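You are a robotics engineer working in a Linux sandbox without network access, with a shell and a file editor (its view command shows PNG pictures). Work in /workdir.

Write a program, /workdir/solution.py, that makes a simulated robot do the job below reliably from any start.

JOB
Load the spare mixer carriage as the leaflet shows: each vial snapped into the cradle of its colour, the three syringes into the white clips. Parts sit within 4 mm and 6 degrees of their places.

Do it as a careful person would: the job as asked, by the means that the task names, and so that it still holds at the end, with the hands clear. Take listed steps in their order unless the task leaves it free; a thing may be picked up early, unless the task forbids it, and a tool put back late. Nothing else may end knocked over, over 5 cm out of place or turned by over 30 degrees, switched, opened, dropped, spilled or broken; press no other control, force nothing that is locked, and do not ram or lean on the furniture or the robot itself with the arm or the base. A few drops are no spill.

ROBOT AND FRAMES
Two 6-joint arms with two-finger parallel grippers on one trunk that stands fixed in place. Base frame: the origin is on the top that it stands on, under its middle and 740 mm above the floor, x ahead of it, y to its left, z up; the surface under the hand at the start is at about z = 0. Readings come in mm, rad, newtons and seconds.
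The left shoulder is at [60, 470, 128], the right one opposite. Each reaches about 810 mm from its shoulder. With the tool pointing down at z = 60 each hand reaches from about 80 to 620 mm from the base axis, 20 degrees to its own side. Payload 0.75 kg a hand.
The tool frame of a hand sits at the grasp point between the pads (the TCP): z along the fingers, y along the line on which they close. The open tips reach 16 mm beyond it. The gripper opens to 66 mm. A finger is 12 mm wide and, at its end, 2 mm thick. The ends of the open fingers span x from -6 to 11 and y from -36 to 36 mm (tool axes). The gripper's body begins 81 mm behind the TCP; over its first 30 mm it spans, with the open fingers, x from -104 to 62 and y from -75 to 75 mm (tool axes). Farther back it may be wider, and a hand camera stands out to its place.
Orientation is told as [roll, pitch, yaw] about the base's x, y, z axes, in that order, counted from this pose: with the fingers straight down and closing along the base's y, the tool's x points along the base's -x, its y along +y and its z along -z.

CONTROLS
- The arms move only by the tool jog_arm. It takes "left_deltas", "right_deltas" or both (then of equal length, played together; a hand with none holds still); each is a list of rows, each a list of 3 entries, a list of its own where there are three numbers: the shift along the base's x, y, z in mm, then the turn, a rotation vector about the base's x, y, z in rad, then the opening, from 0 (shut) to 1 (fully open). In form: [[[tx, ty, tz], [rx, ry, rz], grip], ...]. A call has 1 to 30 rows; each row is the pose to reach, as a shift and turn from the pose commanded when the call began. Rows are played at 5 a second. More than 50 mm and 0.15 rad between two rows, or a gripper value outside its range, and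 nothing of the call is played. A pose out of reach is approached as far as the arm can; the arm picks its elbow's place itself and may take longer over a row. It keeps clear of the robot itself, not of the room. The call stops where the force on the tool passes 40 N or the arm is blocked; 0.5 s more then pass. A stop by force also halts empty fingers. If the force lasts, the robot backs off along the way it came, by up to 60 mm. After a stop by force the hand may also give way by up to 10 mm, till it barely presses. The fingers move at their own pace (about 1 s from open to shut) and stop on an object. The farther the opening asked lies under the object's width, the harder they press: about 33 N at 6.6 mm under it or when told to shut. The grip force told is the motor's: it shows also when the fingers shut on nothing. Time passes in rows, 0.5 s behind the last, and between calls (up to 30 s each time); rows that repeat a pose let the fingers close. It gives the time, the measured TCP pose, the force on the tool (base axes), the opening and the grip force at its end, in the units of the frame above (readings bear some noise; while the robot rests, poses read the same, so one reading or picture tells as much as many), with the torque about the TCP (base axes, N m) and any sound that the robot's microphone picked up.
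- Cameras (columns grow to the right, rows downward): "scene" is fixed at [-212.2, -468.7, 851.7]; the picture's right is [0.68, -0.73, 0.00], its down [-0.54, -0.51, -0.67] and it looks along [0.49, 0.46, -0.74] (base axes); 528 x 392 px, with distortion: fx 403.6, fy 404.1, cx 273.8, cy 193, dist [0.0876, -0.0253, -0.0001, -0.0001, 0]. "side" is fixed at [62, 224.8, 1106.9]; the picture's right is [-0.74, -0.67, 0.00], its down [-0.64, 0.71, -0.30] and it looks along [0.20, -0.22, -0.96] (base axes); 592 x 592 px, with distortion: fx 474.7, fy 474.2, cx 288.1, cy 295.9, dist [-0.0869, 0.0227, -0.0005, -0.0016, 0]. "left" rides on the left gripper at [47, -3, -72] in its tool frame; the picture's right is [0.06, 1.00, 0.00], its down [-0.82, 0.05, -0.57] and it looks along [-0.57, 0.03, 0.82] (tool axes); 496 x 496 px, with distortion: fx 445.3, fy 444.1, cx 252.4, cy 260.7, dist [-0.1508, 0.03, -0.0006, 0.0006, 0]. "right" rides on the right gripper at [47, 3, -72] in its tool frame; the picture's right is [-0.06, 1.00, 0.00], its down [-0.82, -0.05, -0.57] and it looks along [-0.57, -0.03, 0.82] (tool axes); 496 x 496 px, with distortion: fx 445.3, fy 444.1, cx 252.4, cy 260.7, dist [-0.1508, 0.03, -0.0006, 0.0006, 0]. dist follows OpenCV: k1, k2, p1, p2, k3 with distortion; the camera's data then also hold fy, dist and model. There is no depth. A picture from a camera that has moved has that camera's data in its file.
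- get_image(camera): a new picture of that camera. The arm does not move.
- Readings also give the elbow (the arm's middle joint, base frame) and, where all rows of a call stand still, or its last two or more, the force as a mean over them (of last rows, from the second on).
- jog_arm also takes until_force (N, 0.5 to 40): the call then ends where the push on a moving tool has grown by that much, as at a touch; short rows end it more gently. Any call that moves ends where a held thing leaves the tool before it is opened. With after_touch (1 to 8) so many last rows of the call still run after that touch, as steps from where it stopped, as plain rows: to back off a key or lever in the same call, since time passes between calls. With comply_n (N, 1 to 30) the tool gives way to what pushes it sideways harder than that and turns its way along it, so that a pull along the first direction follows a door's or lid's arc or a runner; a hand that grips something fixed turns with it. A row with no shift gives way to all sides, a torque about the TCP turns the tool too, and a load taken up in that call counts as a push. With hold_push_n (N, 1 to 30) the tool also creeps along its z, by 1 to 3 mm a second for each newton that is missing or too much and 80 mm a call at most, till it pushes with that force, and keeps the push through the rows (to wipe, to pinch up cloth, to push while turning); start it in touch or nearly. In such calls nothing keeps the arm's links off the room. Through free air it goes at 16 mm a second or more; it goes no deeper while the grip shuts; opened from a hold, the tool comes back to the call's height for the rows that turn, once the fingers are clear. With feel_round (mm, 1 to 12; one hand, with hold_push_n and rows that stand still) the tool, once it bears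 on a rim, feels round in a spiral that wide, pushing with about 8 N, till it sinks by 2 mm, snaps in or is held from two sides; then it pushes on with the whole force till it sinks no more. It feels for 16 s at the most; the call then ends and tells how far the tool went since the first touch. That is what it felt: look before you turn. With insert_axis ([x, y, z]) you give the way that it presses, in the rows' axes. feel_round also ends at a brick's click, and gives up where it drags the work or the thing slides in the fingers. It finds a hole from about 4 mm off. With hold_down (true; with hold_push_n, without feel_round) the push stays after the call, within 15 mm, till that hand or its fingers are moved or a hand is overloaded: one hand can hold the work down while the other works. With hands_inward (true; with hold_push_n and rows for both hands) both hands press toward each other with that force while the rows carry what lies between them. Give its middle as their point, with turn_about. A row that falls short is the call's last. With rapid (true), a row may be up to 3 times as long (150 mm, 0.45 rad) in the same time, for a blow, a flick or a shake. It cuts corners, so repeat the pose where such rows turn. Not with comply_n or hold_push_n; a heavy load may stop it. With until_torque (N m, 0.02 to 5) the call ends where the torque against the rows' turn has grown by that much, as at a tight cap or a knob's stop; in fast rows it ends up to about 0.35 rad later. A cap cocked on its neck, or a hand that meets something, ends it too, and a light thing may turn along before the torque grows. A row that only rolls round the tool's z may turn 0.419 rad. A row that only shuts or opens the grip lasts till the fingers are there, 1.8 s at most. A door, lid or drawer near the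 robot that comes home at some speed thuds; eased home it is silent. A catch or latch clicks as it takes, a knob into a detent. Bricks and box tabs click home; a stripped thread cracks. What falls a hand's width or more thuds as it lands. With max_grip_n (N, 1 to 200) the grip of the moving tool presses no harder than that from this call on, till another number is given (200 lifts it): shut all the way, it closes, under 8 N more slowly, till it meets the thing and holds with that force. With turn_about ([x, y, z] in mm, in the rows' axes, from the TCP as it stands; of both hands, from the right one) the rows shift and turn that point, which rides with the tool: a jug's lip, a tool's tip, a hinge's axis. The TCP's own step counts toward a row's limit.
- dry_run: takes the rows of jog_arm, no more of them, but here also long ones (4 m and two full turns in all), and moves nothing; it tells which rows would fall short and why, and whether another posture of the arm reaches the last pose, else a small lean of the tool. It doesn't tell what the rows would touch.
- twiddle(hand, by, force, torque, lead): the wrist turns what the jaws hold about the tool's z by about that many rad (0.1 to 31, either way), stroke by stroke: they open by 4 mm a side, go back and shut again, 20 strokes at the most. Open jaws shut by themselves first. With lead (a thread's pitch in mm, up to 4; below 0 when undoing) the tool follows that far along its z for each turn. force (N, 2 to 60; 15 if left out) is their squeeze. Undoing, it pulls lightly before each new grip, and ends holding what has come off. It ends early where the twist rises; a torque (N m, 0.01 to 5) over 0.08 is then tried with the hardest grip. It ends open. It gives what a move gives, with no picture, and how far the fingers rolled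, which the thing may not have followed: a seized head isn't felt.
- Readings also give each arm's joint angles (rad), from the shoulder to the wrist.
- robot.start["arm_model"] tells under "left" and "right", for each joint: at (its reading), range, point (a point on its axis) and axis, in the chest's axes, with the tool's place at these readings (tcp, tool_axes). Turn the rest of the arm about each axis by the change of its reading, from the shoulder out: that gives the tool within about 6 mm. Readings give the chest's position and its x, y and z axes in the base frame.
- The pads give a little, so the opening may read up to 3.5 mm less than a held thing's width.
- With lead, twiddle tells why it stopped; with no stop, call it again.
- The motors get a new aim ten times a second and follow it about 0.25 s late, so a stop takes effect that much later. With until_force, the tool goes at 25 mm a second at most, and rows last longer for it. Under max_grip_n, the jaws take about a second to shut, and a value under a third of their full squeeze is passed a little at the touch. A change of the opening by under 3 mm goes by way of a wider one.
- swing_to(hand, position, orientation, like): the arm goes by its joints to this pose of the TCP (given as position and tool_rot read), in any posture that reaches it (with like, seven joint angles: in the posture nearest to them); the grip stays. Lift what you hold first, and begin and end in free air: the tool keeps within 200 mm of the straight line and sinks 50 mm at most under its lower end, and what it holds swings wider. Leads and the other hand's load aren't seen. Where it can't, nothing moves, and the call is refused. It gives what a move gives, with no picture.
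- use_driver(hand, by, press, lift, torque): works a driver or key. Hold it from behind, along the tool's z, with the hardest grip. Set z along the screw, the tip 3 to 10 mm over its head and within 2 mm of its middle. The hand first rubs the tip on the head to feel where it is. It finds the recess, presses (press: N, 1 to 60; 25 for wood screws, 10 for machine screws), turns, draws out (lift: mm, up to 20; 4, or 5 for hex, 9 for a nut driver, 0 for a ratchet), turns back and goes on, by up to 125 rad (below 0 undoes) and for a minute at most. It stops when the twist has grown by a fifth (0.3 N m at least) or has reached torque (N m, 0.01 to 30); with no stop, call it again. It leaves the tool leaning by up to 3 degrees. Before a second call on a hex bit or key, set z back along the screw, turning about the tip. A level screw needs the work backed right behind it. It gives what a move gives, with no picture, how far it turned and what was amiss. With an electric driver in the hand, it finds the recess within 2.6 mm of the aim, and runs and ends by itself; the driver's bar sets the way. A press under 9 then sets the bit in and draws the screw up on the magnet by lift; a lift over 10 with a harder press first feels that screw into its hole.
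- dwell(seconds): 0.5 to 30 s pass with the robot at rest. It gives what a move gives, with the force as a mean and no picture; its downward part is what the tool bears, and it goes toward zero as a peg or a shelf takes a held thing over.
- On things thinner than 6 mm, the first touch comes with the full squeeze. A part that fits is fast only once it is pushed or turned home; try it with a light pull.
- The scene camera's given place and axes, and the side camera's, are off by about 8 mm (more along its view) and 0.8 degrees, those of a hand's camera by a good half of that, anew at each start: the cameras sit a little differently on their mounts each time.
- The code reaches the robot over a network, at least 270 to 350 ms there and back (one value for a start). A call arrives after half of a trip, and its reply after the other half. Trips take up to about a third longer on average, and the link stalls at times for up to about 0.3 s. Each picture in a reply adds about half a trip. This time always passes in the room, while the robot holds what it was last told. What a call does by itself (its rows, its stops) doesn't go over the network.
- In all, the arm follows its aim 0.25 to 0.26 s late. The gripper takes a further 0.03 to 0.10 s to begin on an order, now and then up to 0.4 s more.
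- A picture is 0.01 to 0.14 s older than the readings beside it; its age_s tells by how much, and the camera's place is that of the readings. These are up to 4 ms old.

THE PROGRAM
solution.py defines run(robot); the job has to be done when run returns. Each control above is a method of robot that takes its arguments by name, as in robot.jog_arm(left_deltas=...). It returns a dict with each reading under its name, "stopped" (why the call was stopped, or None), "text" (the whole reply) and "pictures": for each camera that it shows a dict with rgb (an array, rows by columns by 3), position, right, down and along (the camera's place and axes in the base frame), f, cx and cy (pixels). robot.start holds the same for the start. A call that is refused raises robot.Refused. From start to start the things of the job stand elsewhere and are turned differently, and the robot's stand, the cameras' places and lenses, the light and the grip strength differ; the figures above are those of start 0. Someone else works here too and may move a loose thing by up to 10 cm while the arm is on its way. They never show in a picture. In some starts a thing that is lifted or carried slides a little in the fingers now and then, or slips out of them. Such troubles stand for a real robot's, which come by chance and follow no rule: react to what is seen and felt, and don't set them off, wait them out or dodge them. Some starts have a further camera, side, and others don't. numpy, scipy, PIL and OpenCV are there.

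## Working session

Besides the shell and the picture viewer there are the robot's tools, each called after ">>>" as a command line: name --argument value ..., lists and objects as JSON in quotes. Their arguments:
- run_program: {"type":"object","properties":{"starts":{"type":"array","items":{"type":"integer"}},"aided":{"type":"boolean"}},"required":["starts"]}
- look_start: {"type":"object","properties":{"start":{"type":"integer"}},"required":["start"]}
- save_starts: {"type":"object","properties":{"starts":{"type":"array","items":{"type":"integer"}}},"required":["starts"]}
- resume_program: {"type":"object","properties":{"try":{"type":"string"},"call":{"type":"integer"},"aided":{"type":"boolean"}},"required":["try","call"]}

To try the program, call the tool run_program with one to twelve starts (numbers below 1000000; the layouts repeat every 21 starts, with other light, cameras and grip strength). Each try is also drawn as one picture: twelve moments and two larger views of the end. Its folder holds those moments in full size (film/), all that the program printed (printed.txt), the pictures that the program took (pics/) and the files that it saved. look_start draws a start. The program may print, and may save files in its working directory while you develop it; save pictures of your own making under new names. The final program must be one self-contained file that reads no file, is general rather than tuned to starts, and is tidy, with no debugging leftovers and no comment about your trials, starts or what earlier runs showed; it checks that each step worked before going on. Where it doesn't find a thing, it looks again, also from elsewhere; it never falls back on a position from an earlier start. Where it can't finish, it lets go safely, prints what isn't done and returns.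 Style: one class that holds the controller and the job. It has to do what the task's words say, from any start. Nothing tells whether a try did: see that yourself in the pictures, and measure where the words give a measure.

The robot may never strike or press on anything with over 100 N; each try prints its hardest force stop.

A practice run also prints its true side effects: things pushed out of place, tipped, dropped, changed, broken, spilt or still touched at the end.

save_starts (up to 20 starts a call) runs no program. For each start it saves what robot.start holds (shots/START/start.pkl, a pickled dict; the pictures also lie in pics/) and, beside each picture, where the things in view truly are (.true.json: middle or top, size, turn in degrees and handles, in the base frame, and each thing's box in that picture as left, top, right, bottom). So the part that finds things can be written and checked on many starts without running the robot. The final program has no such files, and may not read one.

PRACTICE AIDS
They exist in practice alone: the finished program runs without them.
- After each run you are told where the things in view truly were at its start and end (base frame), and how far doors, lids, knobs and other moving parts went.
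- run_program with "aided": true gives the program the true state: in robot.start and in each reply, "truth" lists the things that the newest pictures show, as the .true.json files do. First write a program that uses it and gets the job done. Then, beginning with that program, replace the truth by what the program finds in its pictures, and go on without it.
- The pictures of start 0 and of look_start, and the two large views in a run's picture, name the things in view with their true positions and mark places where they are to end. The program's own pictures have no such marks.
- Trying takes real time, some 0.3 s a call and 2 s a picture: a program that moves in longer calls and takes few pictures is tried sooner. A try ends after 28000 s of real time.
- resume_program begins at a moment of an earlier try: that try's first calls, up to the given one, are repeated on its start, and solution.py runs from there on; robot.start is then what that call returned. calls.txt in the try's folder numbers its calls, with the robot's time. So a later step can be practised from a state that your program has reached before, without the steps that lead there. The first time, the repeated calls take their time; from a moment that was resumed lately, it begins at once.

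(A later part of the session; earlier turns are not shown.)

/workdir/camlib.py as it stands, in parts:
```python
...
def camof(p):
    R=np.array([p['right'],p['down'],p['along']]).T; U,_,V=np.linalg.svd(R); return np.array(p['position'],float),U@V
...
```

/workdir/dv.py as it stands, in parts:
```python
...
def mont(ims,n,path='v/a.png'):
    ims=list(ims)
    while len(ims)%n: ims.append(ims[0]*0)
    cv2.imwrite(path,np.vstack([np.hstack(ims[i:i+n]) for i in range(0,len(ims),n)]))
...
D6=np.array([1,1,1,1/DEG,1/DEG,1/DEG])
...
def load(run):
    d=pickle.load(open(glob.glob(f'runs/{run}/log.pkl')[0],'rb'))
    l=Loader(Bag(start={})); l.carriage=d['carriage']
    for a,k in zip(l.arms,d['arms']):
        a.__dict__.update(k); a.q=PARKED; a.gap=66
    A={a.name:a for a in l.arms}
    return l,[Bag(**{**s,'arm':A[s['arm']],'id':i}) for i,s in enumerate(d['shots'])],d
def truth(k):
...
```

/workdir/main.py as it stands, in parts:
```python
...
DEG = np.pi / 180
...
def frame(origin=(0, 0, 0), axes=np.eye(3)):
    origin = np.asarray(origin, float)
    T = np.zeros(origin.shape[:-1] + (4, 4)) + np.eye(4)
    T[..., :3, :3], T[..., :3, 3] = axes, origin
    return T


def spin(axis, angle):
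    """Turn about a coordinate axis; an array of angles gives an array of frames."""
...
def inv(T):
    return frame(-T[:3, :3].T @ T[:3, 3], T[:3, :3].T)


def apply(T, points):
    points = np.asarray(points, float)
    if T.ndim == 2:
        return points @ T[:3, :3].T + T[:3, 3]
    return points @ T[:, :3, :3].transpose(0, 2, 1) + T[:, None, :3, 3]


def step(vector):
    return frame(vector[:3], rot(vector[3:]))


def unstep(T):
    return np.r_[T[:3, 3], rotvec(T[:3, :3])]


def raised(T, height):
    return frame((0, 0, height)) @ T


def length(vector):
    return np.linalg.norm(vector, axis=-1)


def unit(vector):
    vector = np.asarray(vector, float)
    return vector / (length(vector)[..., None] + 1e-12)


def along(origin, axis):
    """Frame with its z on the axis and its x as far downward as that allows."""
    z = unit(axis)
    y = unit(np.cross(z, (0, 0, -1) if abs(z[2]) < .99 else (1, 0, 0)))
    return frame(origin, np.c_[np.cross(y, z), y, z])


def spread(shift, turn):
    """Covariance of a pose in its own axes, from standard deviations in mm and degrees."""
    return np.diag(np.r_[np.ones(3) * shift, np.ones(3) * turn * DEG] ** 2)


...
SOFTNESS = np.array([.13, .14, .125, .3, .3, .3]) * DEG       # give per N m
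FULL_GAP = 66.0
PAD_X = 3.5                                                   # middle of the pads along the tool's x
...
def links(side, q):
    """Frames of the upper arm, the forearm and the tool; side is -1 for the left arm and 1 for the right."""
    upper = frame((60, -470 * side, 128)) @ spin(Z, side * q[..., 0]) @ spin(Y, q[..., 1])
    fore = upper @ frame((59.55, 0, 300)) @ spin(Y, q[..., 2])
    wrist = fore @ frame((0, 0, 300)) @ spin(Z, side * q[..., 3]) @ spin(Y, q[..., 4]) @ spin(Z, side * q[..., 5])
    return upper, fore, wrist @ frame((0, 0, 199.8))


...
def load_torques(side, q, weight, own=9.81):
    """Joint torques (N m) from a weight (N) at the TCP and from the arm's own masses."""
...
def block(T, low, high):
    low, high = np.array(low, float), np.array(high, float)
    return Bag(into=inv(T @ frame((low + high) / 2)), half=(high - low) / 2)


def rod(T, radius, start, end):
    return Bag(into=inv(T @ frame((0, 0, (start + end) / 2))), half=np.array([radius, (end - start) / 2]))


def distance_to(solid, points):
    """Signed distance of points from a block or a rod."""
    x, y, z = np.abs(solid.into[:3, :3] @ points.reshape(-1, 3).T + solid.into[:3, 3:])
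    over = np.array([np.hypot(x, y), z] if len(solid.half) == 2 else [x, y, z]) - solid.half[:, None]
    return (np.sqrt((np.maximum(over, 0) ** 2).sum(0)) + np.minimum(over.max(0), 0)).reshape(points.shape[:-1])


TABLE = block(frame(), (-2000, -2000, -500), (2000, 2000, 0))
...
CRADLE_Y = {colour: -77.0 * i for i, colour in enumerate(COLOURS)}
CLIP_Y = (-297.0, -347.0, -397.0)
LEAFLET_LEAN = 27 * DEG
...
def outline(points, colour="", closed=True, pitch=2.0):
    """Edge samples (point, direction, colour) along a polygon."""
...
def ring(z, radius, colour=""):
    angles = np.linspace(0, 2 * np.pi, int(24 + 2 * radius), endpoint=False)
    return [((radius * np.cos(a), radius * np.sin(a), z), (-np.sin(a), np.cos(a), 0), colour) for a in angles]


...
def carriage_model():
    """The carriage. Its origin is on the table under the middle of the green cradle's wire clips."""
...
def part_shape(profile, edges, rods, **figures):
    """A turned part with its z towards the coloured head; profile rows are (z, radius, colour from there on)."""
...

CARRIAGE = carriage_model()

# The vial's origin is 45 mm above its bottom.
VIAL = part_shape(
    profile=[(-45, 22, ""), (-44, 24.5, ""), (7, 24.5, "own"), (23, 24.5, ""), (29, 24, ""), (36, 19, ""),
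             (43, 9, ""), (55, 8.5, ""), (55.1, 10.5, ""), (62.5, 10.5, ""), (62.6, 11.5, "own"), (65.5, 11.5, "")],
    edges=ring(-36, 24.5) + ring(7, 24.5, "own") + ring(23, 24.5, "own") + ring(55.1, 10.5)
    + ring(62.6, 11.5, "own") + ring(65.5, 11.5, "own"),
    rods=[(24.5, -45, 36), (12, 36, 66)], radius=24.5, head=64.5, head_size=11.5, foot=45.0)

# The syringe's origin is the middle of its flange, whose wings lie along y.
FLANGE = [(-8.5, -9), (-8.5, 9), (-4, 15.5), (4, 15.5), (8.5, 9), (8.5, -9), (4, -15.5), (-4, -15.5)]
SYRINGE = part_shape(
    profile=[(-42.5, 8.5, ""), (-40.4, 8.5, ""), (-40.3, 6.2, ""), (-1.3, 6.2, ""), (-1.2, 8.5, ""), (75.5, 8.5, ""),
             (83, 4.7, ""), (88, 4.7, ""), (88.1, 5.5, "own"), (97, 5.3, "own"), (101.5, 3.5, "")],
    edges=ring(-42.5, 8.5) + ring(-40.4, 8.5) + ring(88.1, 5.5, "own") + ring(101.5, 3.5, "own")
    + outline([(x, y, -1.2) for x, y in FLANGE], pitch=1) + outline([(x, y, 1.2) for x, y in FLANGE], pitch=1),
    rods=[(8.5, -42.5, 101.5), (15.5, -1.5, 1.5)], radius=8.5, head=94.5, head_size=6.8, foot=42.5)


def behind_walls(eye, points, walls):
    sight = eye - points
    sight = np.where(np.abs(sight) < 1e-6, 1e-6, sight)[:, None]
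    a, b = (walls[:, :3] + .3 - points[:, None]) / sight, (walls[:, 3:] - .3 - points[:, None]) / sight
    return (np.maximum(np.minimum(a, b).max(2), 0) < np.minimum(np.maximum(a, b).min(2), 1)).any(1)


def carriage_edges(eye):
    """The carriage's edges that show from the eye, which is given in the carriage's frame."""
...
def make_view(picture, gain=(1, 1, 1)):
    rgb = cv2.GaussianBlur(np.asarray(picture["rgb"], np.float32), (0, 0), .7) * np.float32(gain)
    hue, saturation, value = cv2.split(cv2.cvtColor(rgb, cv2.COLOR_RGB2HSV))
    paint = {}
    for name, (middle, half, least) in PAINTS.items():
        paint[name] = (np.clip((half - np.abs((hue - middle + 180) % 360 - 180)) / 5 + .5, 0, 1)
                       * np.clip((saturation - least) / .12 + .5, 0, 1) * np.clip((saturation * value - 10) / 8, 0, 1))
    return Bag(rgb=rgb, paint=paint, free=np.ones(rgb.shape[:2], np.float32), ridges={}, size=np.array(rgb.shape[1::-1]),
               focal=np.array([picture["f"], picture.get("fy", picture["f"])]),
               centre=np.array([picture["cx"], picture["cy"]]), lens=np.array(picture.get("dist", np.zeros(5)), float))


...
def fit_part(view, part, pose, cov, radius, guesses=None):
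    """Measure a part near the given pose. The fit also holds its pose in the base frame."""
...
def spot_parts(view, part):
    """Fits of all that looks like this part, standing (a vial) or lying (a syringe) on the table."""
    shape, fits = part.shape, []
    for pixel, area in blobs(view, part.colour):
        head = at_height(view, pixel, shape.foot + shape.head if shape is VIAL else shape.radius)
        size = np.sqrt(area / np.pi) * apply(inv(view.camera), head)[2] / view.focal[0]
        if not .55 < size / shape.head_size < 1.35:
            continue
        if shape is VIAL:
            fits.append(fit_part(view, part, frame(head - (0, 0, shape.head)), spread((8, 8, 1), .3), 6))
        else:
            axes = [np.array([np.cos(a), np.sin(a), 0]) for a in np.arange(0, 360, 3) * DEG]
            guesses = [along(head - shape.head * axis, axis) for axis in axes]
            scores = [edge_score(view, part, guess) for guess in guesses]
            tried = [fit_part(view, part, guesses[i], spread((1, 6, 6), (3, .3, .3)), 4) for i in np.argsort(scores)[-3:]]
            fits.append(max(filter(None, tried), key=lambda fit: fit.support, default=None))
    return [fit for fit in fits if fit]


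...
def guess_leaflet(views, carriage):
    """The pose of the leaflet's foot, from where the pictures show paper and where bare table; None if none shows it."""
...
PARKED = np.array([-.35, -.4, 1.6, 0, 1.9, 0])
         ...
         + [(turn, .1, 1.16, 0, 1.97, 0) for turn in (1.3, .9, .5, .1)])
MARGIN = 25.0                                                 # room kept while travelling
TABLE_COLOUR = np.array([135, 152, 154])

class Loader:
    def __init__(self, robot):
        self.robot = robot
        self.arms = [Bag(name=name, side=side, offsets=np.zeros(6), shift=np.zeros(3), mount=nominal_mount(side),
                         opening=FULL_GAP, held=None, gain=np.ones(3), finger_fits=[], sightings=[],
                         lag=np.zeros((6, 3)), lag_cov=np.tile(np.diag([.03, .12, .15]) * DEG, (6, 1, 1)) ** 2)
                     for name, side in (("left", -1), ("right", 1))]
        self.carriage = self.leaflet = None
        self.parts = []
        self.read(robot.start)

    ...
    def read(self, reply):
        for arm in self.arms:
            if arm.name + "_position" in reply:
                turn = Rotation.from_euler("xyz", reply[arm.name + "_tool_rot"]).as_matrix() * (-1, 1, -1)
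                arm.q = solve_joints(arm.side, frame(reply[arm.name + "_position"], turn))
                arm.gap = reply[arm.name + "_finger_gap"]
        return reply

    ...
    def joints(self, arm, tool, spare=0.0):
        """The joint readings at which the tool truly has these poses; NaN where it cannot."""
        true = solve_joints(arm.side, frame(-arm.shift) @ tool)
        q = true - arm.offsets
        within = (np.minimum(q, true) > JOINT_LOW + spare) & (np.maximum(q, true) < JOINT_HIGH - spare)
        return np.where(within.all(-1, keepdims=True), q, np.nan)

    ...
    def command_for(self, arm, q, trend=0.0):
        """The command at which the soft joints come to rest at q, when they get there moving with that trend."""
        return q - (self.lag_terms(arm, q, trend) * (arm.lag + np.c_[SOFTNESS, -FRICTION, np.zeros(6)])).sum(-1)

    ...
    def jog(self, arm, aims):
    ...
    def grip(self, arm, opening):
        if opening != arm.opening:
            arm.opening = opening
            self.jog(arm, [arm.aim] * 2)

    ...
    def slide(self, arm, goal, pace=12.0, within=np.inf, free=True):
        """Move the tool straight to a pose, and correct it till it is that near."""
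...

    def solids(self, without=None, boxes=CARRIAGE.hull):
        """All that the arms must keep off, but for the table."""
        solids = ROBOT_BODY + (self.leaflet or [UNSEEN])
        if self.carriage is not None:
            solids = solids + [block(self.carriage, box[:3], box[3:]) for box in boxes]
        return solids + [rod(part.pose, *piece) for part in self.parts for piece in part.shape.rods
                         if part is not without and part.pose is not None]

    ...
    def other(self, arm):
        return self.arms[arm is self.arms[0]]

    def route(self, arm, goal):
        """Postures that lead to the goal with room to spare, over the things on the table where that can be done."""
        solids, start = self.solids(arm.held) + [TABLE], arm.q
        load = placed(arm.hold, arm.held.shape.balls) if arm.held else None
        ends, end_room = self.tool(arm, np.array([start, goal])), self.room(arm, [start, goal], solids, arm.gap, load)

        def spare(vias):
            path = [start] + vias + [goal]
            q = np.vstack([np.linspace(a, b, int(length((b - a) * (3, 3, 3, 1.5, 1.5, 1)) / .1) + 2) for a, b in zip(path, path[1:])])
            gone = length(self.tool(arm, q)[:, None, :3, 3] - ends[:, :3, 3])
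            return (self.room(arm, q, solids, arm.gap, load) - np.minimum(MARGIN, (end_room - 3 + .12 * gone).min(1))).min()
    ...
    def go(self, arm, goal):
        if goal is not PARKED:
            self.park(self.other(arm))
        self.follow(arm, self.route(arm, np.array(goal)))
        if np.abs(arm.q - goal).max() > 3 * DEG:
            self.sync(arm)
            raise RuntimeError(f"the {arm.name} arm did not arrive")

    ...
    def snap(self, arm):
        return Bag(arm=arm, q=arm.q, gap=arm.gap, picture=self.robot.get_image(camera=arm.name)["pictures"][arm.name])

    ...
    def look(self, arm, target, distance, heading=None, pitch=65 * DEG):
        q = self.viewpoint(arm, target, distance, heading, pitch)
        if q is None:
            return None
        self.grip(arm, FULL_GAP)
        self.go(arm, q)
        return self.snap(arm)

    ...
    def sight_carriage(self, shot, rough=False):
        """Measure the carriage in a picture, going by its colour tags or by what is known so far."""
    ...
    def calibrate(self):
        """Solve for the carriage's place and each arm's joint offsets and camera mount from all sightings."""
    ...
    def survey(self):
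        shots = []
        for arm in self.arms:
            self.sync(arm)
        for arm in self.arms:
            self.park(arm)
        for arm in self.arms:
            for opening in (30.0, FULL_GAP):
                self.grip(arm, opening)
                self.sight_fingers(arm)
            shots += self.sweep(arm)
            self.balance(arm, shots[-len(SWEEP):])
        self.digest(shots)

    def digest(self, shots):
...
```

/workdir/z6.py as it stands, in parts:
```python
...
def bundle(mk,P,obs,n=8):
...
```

```bash
cd /workdir
python3 - <<'E'
p='/workdir/src/b_models.py'; s=open(p).read()
i=s.index("# The vial's origin"); j=s.index('def behind_walls')
s=s[:i]+'''# The vial's origin is 45 mm above its bottom.
VIAL = part_shape(
    profile=[(-45, 22, ""), (-44, 24.5, ""), (7.1, 24.5, "own"), (22.1, 24.5, ""), (29, 24.2, ""), (36, 20, ""),
             (43, 9, ""), (55.4, 8.7, ""), (55.5, 10.6, ""), (63.2, 10.6, ""), (63.3, 11.8, "own"), (66, 11.8, "")],
    edges=ring(-34.8, 24.5) + ring(7.1, 24.5, "own") + ring(22.1, 24.5, "own") + ring(55.5, 10.6)
    + ring(63.3, 11.8, "own") + ring(66, 11.8, "own"),
    rods=[(24.5, -45, 36), (12, 36, 66)], radius=24.5, head=65.0, head_size=11.8, foot=45.0, weight=1.3,
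    grasps=[grasp(0, 28), grasp(0, 35, cost=1), grasp(4, 20, cost=3), grasp(-3, 45, 3, cost=6)],
    rough_grasps=[grasp(24, 90), grasp(18, 70), grasp(12, 55)],
    openings=(66.0, 60.0), release=58.0, hover=38.0, push=14.0)

# The syringe's origin is the middle of its flange, whose wings lie along y.
FLANGE = [(-8.3, -9.2), (-8.3, 9.2), (-4.4, 15.4), (4.4, 15.4), (8.3, 9.2), (8.3, -9.2), (4.4, -15.4), (-4.4, -15.4)]
SYRINGE = part_shape(
    profile=[(-43.8, 8.4, ""), (-41.4, 8.4, ""), (-41.3, 6.3, ""), (-1.3, 6.3, ""), (-1.2, 8.55, ""), (75, 8.55, ""),
             (82, 4.4, ""), (87.7, 4.4, ""), (87.8, 5.5, "own"), (97, 5.5, "own"), (100.9, 3.5, "")],
    edges=ring(-43.8, 8.4) + ring(-41.4, 8.4) + ring(87.8, 5.5, "own") + ring(100.9, 3.5, "own")
    + outline([(x, y, -1.25) for x, y in FLANGE], pitch=1) + outline([(x, y, 1.25) for x, y in FLANGE], pitch=1),
    rods=[(8.5, -44, 101), (15.5, -1.5, 1.5)], radius=8.5, head=94.3, head_size=6.8, foot=44.0, weight=.1,
    grasps=[grasp(28, lean, 8.5 + lean / 20 + abs(roll) / 7, roll, lean / 8 + abs(roll)) for lean in (0, 15, 28) for roll in (0, -10, 10)],
    rough_grasps=[grasp(z, lean, 9 + abs(lean) / 18 + abs(roll) / 7, roll, abs(lean) / 10 + abs(roll) / 2 + abs(z - 40) / 12)
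                  for z in (-25, 45, 66, 94) for lean in (-25, 0, 20, 35) for roll in (0, -14, 14)],
    openings=(40.0, 28.0), release=32.0, hover=24.0, push=10.0)


'''+s[j:]
s=s.replace('''CARRIAGE = carriage_model()
''','''def grasp(z, lean, depth=0.0, roll=0.0, cost=0.0):
    """The tool in a part's frame: pads at z, wrist leaning towards the head, the axis depth beyond the TCP."""
    pose = frame((0, 0, z)) @ spin(Z, roll * DEG) @ spin(Y, (90 + lean) * DEG) @ frame((-PAD_X, 0, -depth))
    return Bag(pose=pose, cost=cost, z=z, lean=lean, roll=roll)


CARRIAGE = carriage_model()
''')
open(p,'w').write(s)
p='/workdir/src/e_class.py'; s=open(p).read()
i=s.index("        self.digest(shots)")
s=s[:i]+'''        self.find_carriage(shots)
        views = [self.view(shot) for shot in shots]
        for part in self.parts:
            self.recognise(part, views)
        self.find_leaflet(views)
        for arm, wishes in zip(self.arms[::-1], CLOSE_LOOKS[::-1]):
            for y, distance, heading, pitch in wishes:
                shot = self.look(arm, apply(self.carriage, (-40, y, 65)), distance, heading * DEG, pitch * DEG)
                if shot and self.sight_carriage(shot):
                    self.calibrate()

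    def find_carriage(self, shots):
        for shot in shots:
            self.sight_carriage(shot, rough=True)
        seen = [unstep(self.tool(arm, q) @ arm.mount @ T) for arm in self.arms for q, T, _ in arm.sightings]
        self.carriage = step(np.median(seen, 0))
        self.calibrate()
        for arm in self.arms:
            arm.sightings = []
        for shot in shots:
            self.sight_carriage(shot)
        self.calibrate()

    def find_leaflet(self, views):
        self.set_leaflet(guess_leaflet(views, self.carriage)[0])

    def set_leaflet(self, foot):
        self.leaflet = [block(foot @ spin(Y, LEAFLET_LEAN), (-6, -214, -30), (110, 214, 302)),
                        block(foot, (100, -214, -30), (197, 214, 200)),
                        block(self.carriage, (410, -2000, -500), (900, 2000, 2000))]

    def recognise(self, part, views):
        others = [apply(other.pose, (0, 0, other.shape.head)) for other in self.parts if other is not part and other.pose is not None]
        fits = [fit for view in views for fit in spot_parts(view, part) if fit.share > .3 and fit.painted > .3 and fit.support > 60
                and all(length(apply(fit.pose, (0, 0, part.shape.head)) - head) > 11 for head in others)]
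        if fits:
            part.pose = max(fits, key=lambda fit: fit.support).pose
        return bool(fits)

'''
s=s.replace('''        self.parts = []
''','''        self.parts = [Bag(name=f"{colour} vial", colour=colour, shape=VIAL, pose=None, seat=along((-32.5, y, 78), (-1, 0, 0)))
                      for colour, y in CRADLE_Y.items()]
        self.parts += [Bag(name=f"syringe {i + 1}", colour="purple", shape=SYRINGE, pose=None, seat=along((-2.25, y, 74), (-1, 0, 0)))
                       for i, y in enumerate(CLIP_Y)]
''')
s=s.replace('''MARGIN = 25.0 ''','''# For each arm: where along the carriage to look, from how far, along which heading and how steeply.
CLOSE_LOOKS = ([(-190, 220, 0, 55), (-40, 190, -75, 45), (-20, 190, 195, 75), (-120, 190, 180, 85), (-200, 190, 180, 85)],
               [(-180, 220, 15, 55), (-330, 190, 0, 55), (-350, 190, 75, 55), (-340, 170, 180, 65), (-260, 190, 180, 85)])
MARGIN = 25.0 ''')
open(p,'w').write(s)
p='/workdir/src/d_find.py'; s=open(p).read()
s=s.replace('''    shape, fits = part.shape, []
''','''    shape, fits = part.shape, []
    if part.colour in view.spotted:
        return view.spotted[part.colour]
''').replace('''    return [fit for fit in fits if fit]
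''','''    return view.spotted.setdefault(part.colour, [fit for fit in fits if fit])
''')
open(p,'w').write(s)
p='/workdir/src/c_vision.py'; s=open(p).read()
s=s.replace("ridges={}, size=np.array(rgb.shape[1::-1]),\n               focal","ridges={}, spotted={},\n               size=np.array(rgb.shape[1::-1]), focal")
open(p,'w').write(s)
E
cat > src/f_job.py <<'E'
    # ------------------------------------------------------------ planning

    def handling(self, arm, part, pose, grasps, seated):
        """For each grasp, the best way to have the hand round the part at this pose and to get there, or None."""
        shape, upright = part.shape, pose[2, 2] > .9
        if shape is VIAL:
            turns = [(a, 0, 0) for a in range(0, 360, 10)] if upright else [(a, 0, abs(a) * .6) for a in (0, -8, 8, -16, 16)]
        else:
            turns = [(0, a, abs(a) / 2) for a in ((0,) if seated else (0, -4, 4, -8, 8, -13, 13))]
        turns = np.array(turns, float)
        tools = pose @ spin(Z, turns[:, 0] * DEG) @ np.array([g.pose for g in grasps])[:, None] @ spin(Z, turns[:, 1] * DEG)
        if seated:
            near = [block(self.carriage, box[:3], box[3:]) for box in CARRIAGE.boxes
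                    if box[1] - 90 < part.seat[1, 3] < box[4] + 90]
            near += [rod(other.pose, *piece) for other in self.parts if other is not part and self.in_seat(other) for piece in other.shape.rods]
            solids = self.solids([part] + [other for other in self.parts if self.in_seat(other)], ())
        else:
            near, solids = [TABLE], self.solids([part])
        best = [None] * len(grasps)
        for back, opening in product((0,) if seated else (2, 0), (shape.release,) if seated else shape.openings):
            away = unit((0, 0, 1) - back * tools[..., :3, 2]) * (55 if seated else 70 if back or not upright else 90)
            q = self.joints(arm, np.array([tools, frame(away / 2) @ tools, frame(away) @ tools, raised(tools, 60)]), spare=.03)
            which, how = np.nonzero(np.isfinite(q[..., 0]).all(0) & (np.abs(q - q[0]).max((0, 3)) < 1))
            if not len(which):
                continue
            q = q[:, which, how]
            room = self.room(arm, q.reshape(-1, 6), solids, opening).reshape(4, -1).min(0)
            score = np.interp(room, (0, 5, 12, 20, 40), (-60, -20, -8, -3, 0)) - turns[how, 2] - (opening < shape.openings[0]) * 3 - (not back)
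            score -= 12 * np.maximum(.7 - q[..., 4].min(0), 0) + 10 * np.maximum(.8 - q[..., 2].min(0), 0) + .7 * np.abs(q[0, :, 3])
            fits = (room > 4) & (self.room(arm, q[0], near, opening) > .5)
            for i in np.flatnonzero(fits):
                g, t = which[i], how[i]
                if best[g] is None or score[i] > best[g].score:
                    best[g] = Bag(score=score[i], room=room[i], tool=inv(pose) @ tools[g, t], away=away[g, t], opening=opening,
                                  pose=pose @ spin(Z, turns[t, 0] * DEG), q=q[0, i])
        return best

    def in_seat(self, part):
        if part.pose is None:
            return False
        off = inv(self.carriage @ part.seat) @ part.pose
        return length(off[:3, 3]) < 3 and off[2, 2] > np.cos(3 * DEG)

    def best_move(self, arm, grasps, takes, puts, seating):
        moves = [Bag(arm=arm, grasp=g, take=take, put=put, seating=seating, score=take.score + put.score - g.cost)
                 for g, take, put in zip(grasps, takes, puts) if take and put]
        return max(moves, key=lambda move: move.score, default=Bag(score=-np.inf))

    def plan(self, part):
        """The next move for a part: straight to its seat, or to a free spot from where that can be done."""
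        shape, seat = part.shape, self.carriage @ part.seat
        seatings = [self.handling(arm, part, seat, shape.grasps, True) for arm in self.arms]

        def direct(pose):
            return max((self.best_move(arm, shape.grasps, self.handling(arm, part, pose, shape.grasps, False), puts, True)
                        for arm, puts in zip(self.arms, seatings) if any(puts)), key=lambda move: move.score, default=Bag(score=-np.inf))

        best = direct(part.pose)
        ideal = max((put.score - g.cost for puts in seatings for g, put in zip(shape.grasps, puts) if put), default=-np.inf)
        if best.score < ideal - DETOUR_COST:
            grasps = shape.grasps + shape.rough_grasps
            resting = frame((0, 0, shape.foot)) if part.pose[2, 2] > .9 else along((0, 0, shape.radius), (-1, 0, 0))
            spots = np.array([(x, y, 20) for x in range(140, 521, 40) for y in range(-460, 461, 40)], float)
            free = np.min([distance_to(solid, spots) for solid in self.solids([part])], 0)
            order = np.argsort(length(spots - part.pose[:3, 3]) + length(spots - seat[:3, 3]) - 6 * free.clip(max=120))
            takers = [(arm, [(g, take) for g, take in zip(grasps, self.handling(arm, part, part.pose, grasps, False)) if take]) for arm in self.arms]
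            takers = [(arm, sorted(ways, key=lambda way: way[0].cost - way[1].score)[:6]) for arm, ways in takers if ways]
            for spot in spots[order][free[order] > 70][:50]:
                pose = frame(spot * (1, 1, 0)) @ resting @ frame((0, 0, -28 * (shape is SYRINGE)))
                for arm, ways in takers:
                    usable, takes = zip(*ways)
                    move = self.best_move(arm, usable, takes, self.handling(arm, part, pose, usable, False), False)
                    if move.score + ideal - DETOUR_COST > best.score + 2:
                        move.score += direct(pose).score - DETOUR_COST
                        if move.score > best.score + 1:
                            best = move
        if best.score == -np.inf:
            raise RuntimeError(f"no way to get hold of the {part.name}")
        return best

    # ------------------------------------------------------------ handling

    def resight(self, shot, part, shift):
        """Measure a part again near where it is thought to be."""
        view = self.view(shot)
        cov = spread((shift, shift, 2), (.5, .5, .01)) if part.pose[2, 2] > .9 else spread((2, shift, shift), (2, .7, .01))
        radius = min(90, 2.5 * shift * view.focal[0] / apply(inv(view.camera), part.pose[:3, 3])[2])
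        fit = fit_part(view, part, part.pose, cov, radius)
        if not fit or fit.share < .25:
            return False
        part.pose = fit.pose
        return True

    def measure_hold(self, arm):
        """See how the part sits between the fingers."""
        part, tool = arm.held, self.tool(arm)
        if not part.shape.radius < arm.gap < 2 * part.shape.radius + 3:
            raise RuntimeError(f"the {part.name} is not in the hand")
        fit = fit_part(self.view(self.snap(arm)), part, tool @ arm.hold, spread((2, .5, 4), (.7, 2, .01)), 40)
        if fit and fit.share > .25:
            arm.hold = inv(tool) @ fit.pose

    def pick(self, part, move):
        arm, take = move.arm, move.take
        self.grip(arm, take.opening)
        self.go(arm, self.joints(arm, frame(take.away) @ part.pose @ take.tool))
        for share, within in ((.35, 2), (0, .8)):
            if not self.resight(self.snap(arm), part, 3):
                raise RuntimeError(f"the {part.name} is not where it was")
            self.slide(arm, frame(share * take.away) @ part.pose @ take.tool, within=within)
        self.resight(self.snap(arm), part, 2)
        self.grip(arm, 0.0)
        arm.held, arm.hold = part, inv(move.grasp.pose)
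        self.measure_hold(arm)
        self.slide(arm, raised(self.tool(arm), 55))
        self.measure_hold(arm)

    def press(self, arm, goal, force):
        """Go down to the goal and push straight down there."""
        self.slide(arm, goal, pace=5, free=False)
        q = self.joints(arm, goal)
        lead = load_torques(arm.side, q, 1.0, own=0.0)
        steps = np.r_[np.linspace(0, 1, 7)[1:], 1, 1][:, None]
        trend = np.clip(lead * force / .5, -1, 1)
        self.jog(arm, links(arm.side, self.command_for(arm, q + 0 * steps, trend) + SOFTNESS * lead * force * steps)[2])
        off = unstep(inv(goal) @ self.tool(arm))
        self.jog(arm, links(arm.side, self.command_for(arm, arm.q[None]))[2])
        return off

    def put(self, part, move):
        arm, target = move.arm, move.put.pose
        hover = part.shape.hover if move.seating else 50
        self.go(arm, self.joints(arm, raised(target, 55) @ inv(arm.hold)))
        self.measure_hold(arm)
        self.slide(arm, raised(target, hover) @ inv(arm.hold), within=.6)
        self.measure_hold(arm)
        self.press(arm, target @ inv(arm.hold), part.shape.push if move.seating else 2.0)
        self.measure_hold(arm)
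        part.pose = self.tool(arm) @ arm.hold
        self.grip(arm, move.put.opening)
        arm.held = None
        self.resight(self.snap(arm), part, 3)
        self.slide(arm, frame(move.put.away) @ self.tool(arm))
        self.grip(arm, FULL_GAP)
        self.resight(self.snap(arm), part, 3)


E
python3 - <<'E'
p='/workdir/src/e_class.py'; s=open(p).read()
s=s.replace("def solids(self, without=None,","def solids(self, without=(),").replace("if part is not without and part.pose is not None]","if part.pose is not None and not any(part is skipped for skipped in without)]").replace("self.solids(arm.held)","self.solids([arm.held])")
s=s.replace("TABLE_COLOUR = ","DETOUR_COST = 12.0\nTABLE_COLOUR = ",1)
open(p,'w').write(s)
E
./mk.sh; cat > zl.py <<'E'
# leaflet pose of every layout from the fixed cameras (for planner tests only)
from dv import *
from camlib import camof
out={}
for k in range(20):
    st=pickle.load(open(f'shots/{k}/start.pkl','rb')); car,TR=truth(k); V=[]
    for c,p in st['pictures'].items():
        px=p['rgb'][::4,::4].reshape(-1,3)+1.; px=px[px.sum(1)>250]; b=px[:,2]/px[:,0]
        v=make_view(p,TABLE_COLOUR/np.median(px[b>np.percentile(b,85)],0)); v.camera=frame(*camof(p)); V.append(v)
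    T,sc=guess_leaflet(V,car); out[k]=T; print(k,car[:2,3],(unstep(T@frame((96.5,0,0)))*D6)[[0,1,5]],round(sc),end=' | ')
pickle.dump(out,open('leaf.pkl','wb'))
E
python3 zl.py; cat > zp.py <<'E'
from dv import *
import time,sys
LF=pickle.load(open('leaf.pkl','rb'))
def world(k,rng=None):
    l=Loader(Bag(start={})); l.carriage,TR=truth(k); l.set_leaflet(LF[k]); sy=sorted([P for c,P in TR if c=='purple'],key=lambda P:P[1,3])
    for a in l.arms:
        a.q=PARKED; a.gap=66
        if rng: a.offsets=rng.normal(size=6)*[.5,.3,.3,2,1.2,3]*DEG
    for p in l.parts: p.pose=sy.pop(0) if p.colour=='purple' else dict(TR)[p.colour]
    return l
if __name__=='__main__':
  for k in list(map(int,sys.argv[1:])) or range(20):
    l=world(k); out=[]; t=time.time()
    for p in l.parts:
        for _ in range(3):
            try: m=l.plan(p)
            except RuntimeError as e: out.append(p.colour[0]+' FAIL'); break
            out.append('%s%s%s%d/%d/%d r%.0f,%.0f s%.0f'%(p.colour[0],m.arm.name[0].upper(),'' if m.seating else '*',m.grasp.z,m.grasp.lean,m.grasp.roll,m.take.room,m.put.room,m.score)); p.pose=m.put.pose
            if m.seating: break
    print(k,' | '.join(out),round(time.time()-t,1))
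E
python3 zp.py
```

```text
0 [316. 183.] [591.23 -64.89   1.25] 98 | 1 [366.  83.] [ 652.5 -162.     0. ] 116 | 2 [366. 183.] [609.78 -65.24  10.  ] 87 | 3 [416.  83.] [571.23 -14.11  -1.25] 116 | 4 [416. 133.] [664.79  44.31   3.75] 84 | 5 [366. 183.] [599.98  30.89  -1.25] 96 | 6 [416. 233.] [586.04  41.69  -3.75] 98 | 7 [366. 183.] [671.04 -90.69   3.75] 70 | 8 [266. 183.] [432.41 -36.21  -2.5 ] 141 | 9 [416. 233.] [653.73 185.11   1.25] 116 | 10 [416. 133.] [ 638.64 -119.    -16.25] 149 | 11 [416. 183.] [705.88  14.59  -5.  ] 135 | 12 [366. 183.] [626.23 -24.89   1.25] 110 | 13 [316. 233.] [492.28  34.76  10.  ] 86 | 14 [416. 233.] [706.16  47.21   2.5 ] 131 | 15 [416. 133.] [631.04 -20.69   3.75] 89 | 16 [366.  83.] [ 561.93 -107.51   -6.25] 121 | 17 [416. 233.] [642.48  45.89  -1.25] 108 | 18 [266. 283.] [524.4  -15.83 -11.25] 102 | 19 [316. 183.] [ 582.63 -112.32    8.75] 108 | 0 gL0/28/0 r40,71 s-5 | yL*24/90/0 r20,41 s-21 | yL0/28/0 r41,69 s-6 | rL0/28/0 r42,65 s-5 | bL0/28/0 r39,57 s-5 | pR28/0/0 r29,52 s-8 | pR28/0/0 r17,53 s-9 | pR28/0/-10 r8,57 s-32 6.8
1 gL0/28/0 r39,67 s-5 | yL-3/45/0 r11,63 s-20 | rL0/35/0 r45,54 s-7 | bR0/28/0 r11,70 s-16 | pR28/0/0 r34,50 s-5 | pR28/0/0 r39,50 s-6 | pR*66/0/0 r15,70 s-24 | pR28/0/0 r63,49 s-4 13.8
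2 gL4/20/0 r11,32 s-19 | yL0/28/0 r42,68 s-5 | rL0/28/0 r41,64 s-5 | bL0/28/0 r44,54 s-5 | pR28/0/0 r28,49 s-6 | pR28/0/0 r53,50 s-4 | pR*94/20/0 r16,78 s-29 | pR28/0/0 r68,50 s-4 6.7
3 gL4/20/0 r31,16 s-16 | yL0/28/0 r36,59 s-6 | rL0/35/0 r43,48 s-10 | bL*24/90/0 r84,84 s-17 | bR0/28/0 r60,69 s-5 | pR28/0/0 r53,47 s-6 | pR28/0/0 r33,47 s-5 | pR28/0/0 r21,47 s-7 9.1
4 gL0/28/0 r35,68 s-6 | yR0/35/0 r15,54 s-17 | rL0/28/0 r43,55 s-5 | bL*24/90/0 r84,77 s-18 | bR0/28/0 r38,66 s-6 | pR28/0/0 r52,46 s-8 | pR28/0/0 r26,47 s-6 | pR28/15/0 r28,60 s-9 12.9
5 gL*24/90/0 r16,82 s-27 | gL4/20/0 r41,32 s-9 | yL0/28/0 r41,68 s-5 | rL0/28/0 r47,64 s-5 | bL0/28/0 r24,54 s-7 | pR28/0/0 r52,49 s-4 | pR28/0/0 r34,50 s-5 | pR28/28/0 r21,70 s-12 4.9
6 gL4/20/0 r17,10 s-23 | yL0/35/0 r14,22 s-17 | rL0/28/0 r43,65 s-5 | bL0/28/0 r44,59 s-5 | pR28/0/0 r40,41 s-6 | pR28/0/0 r45,44 s-8 | pR28/28/0 r19,69 s-16 0.5
7 gL0/28/0 r42,71 s-5 | yL0/35/0 r21,72 s-9 | rL0/28/0 r43,64 s-5 | bL0/28/0 r40,54 s-5 | pR28/0/0 r40,49 s-8 | pR28/0/0 r34,50 s-5 | pR28/28/0 r13,70 s-19 2.5
8 gL4/20/0 r39,17 s-13 | yL4/20/0 r32,21 s-12 | rL0/28/0 r29,59 s-7 | bL0/28/0 r19,59 s-8 | pR28/0/0 r9,56 s-23 | pR28/0/0 r27,56 s-8 | pR28/15/0 r33,65 s-8 1.2
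9 gL0/28/0 r37,66 s-6 | yR*0/35/0 r13,42 s-29 | yL0/28/0 r41,69 s-5 | rL*24/90/0 r29,79 s-19 | rL0/28/0 r45,65 s-5 | bL0/28/0 r43,59 s-5 | pR28/0/0 r59,41 s-4 | pR28/0/0 r44,44 s-4 | pR28/0/0 r11,46 s-17 15.3
10 gL0/28/0 r16,19 s-15 | yL0/28/0 r41,64 s-5 | rL0/28/0 r50,55 s-5 | bL*24/90/0 r29,76 s-19 | bR0/28/0 r42,66 s-6 | pR28/0/0 r46,46 s-8 | pR28/0/0 r52,47 s-8 | pR*94/0/0 r37,56 s-21 | pR28/0/0 r55,47 s-4 9.8
11 gL0/28/0 r39,70 s-5 | yL0/28/0 r30,67 s-7 | rL0/28/0 r18,38 s-11 | bR0/28/0 r24,63 s-8 | pR28/0/0 r55,44 s-6 | pR28/0/0 r40,46 s-4 | pR*94/0/0 r16,56 s-26 | pR28/0/0 r55,47 s-4 2.5
12 gL0/28/0 r43,71 s-6 | yL-3/45/0 r10,64 s-22 | rL0/35/0 r11,67 s-15 | bL0/28/0 r40,54 s-5 | pR28/0/0 r54,49 s-6 | pR28/0/0 r35,50 s-5 | pR*94/0/0 r43,46 s-20 | pR28/0/0 r56,50 s-4 12.3
13 gL0/28/0 r17,54 s-10 | yL0/28/0 r45,34 s-6 | rL0/28/0 r42,68 s-6 | bL0/28/0 r41,63 s-5 | pR*-25/0/0 r31,55 s-23 | pR28/0/0 r50,50 s-4 | pR28/0/0 r58,52 s-4 | pR*94/0/0 r42,53 s-20 | pR28/0/0 r45,53 s-4 3.9
14 gL0/28/0 r40,32 s-6 | y FAIL | rL0/28/0 r37,46 s-6 | bL0/28/0 r29,47 s-7 | pR28/0/0 r53,41 s-4 | pR28/0/0 r34,44 s-5 | p FAIL 0.7
15 gL0/28/0 r42,43 s-5 | yL0/28/0 r42,64 s-5 | rL*24/90/0 r14,65 s-24 | rL0/28/0 r44,55 s-5 | bR0/28/0 r60,66 s-9 | pR28/0/0 r50,46 s-4 | pR28/15/0 r28,60 s-11 | pR28/0/0 r18,47 s-8 3.0
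16 gL4/20/0 r42,11 s-18 | yR0/28/0 r31,55 s-7 | rL0/35/0 r42,54 s-7 | bR0/28/0 r21,70 s-9 | pR28/0/0 r14,50 s-15 | pR28/0/0 r55,50 s-4 | pR28/0/0 r21,49 s-7 0.5
17 gL0/28/0 r44,53 s-5 | yL4/20/0 r41,15 s-14 | rL4/20/0 r14,26 s-16 | bL0/28/0 r25,59 s-8 | pR28/0/0 r56,41 s-4 | pR28/0/0 r39,44 s-4 | pR28/15/0 r22,59 s-9 0.5
18 gL0/28/0 r41,21 s-8 | yL0/28/0 r42,45 s-5 | rL-3/45/0 r12,75 s-19 | bL0/28/0 r13,64 s-12 | pR28/0/0 r29,51 s-6 | pR28/0/0 r20,54 s-7 | pR28/0/-10 r16,62 s-23 5.8
19 gL0/28/0 r28,71 s-7 | yL0/35/0 r17,72 s-11 | rL0/28/0 r40,65 s-5 | bL0/35/0 r14,60 s-13 | pR28/0/0 r16,52 s-10 | pR28/0/0 r55,53 s-4 | pR*94/0/0 r44,46 s-20 | pR28/0/0 r56,53 s-4 2.2
```

```bash
cd /workdir; wc src/*; cat mk.sh
```

```text
  190  1176  7646 src/a_geo.py
  159  1417  9201 src/b_models.py
  168  1206  8992 src/c_vision.py
   93   645  4954 src/d_find.py
   31   226  2118 src/dev_tail.py
  360  2176 19110 src/e_class.py
  147  1040  8648 src/f_job.py
    7    11   136 src/t_survey.py
 1155  7897 60805 total
#!/bin/bash
cd /workdir
cat src/[a-g]_*.py > main.py
if [ -n "$1" ]; then cat main.py src/dev_tail.py src/$1 > solution.py; fi
python3 -c "import main"
```

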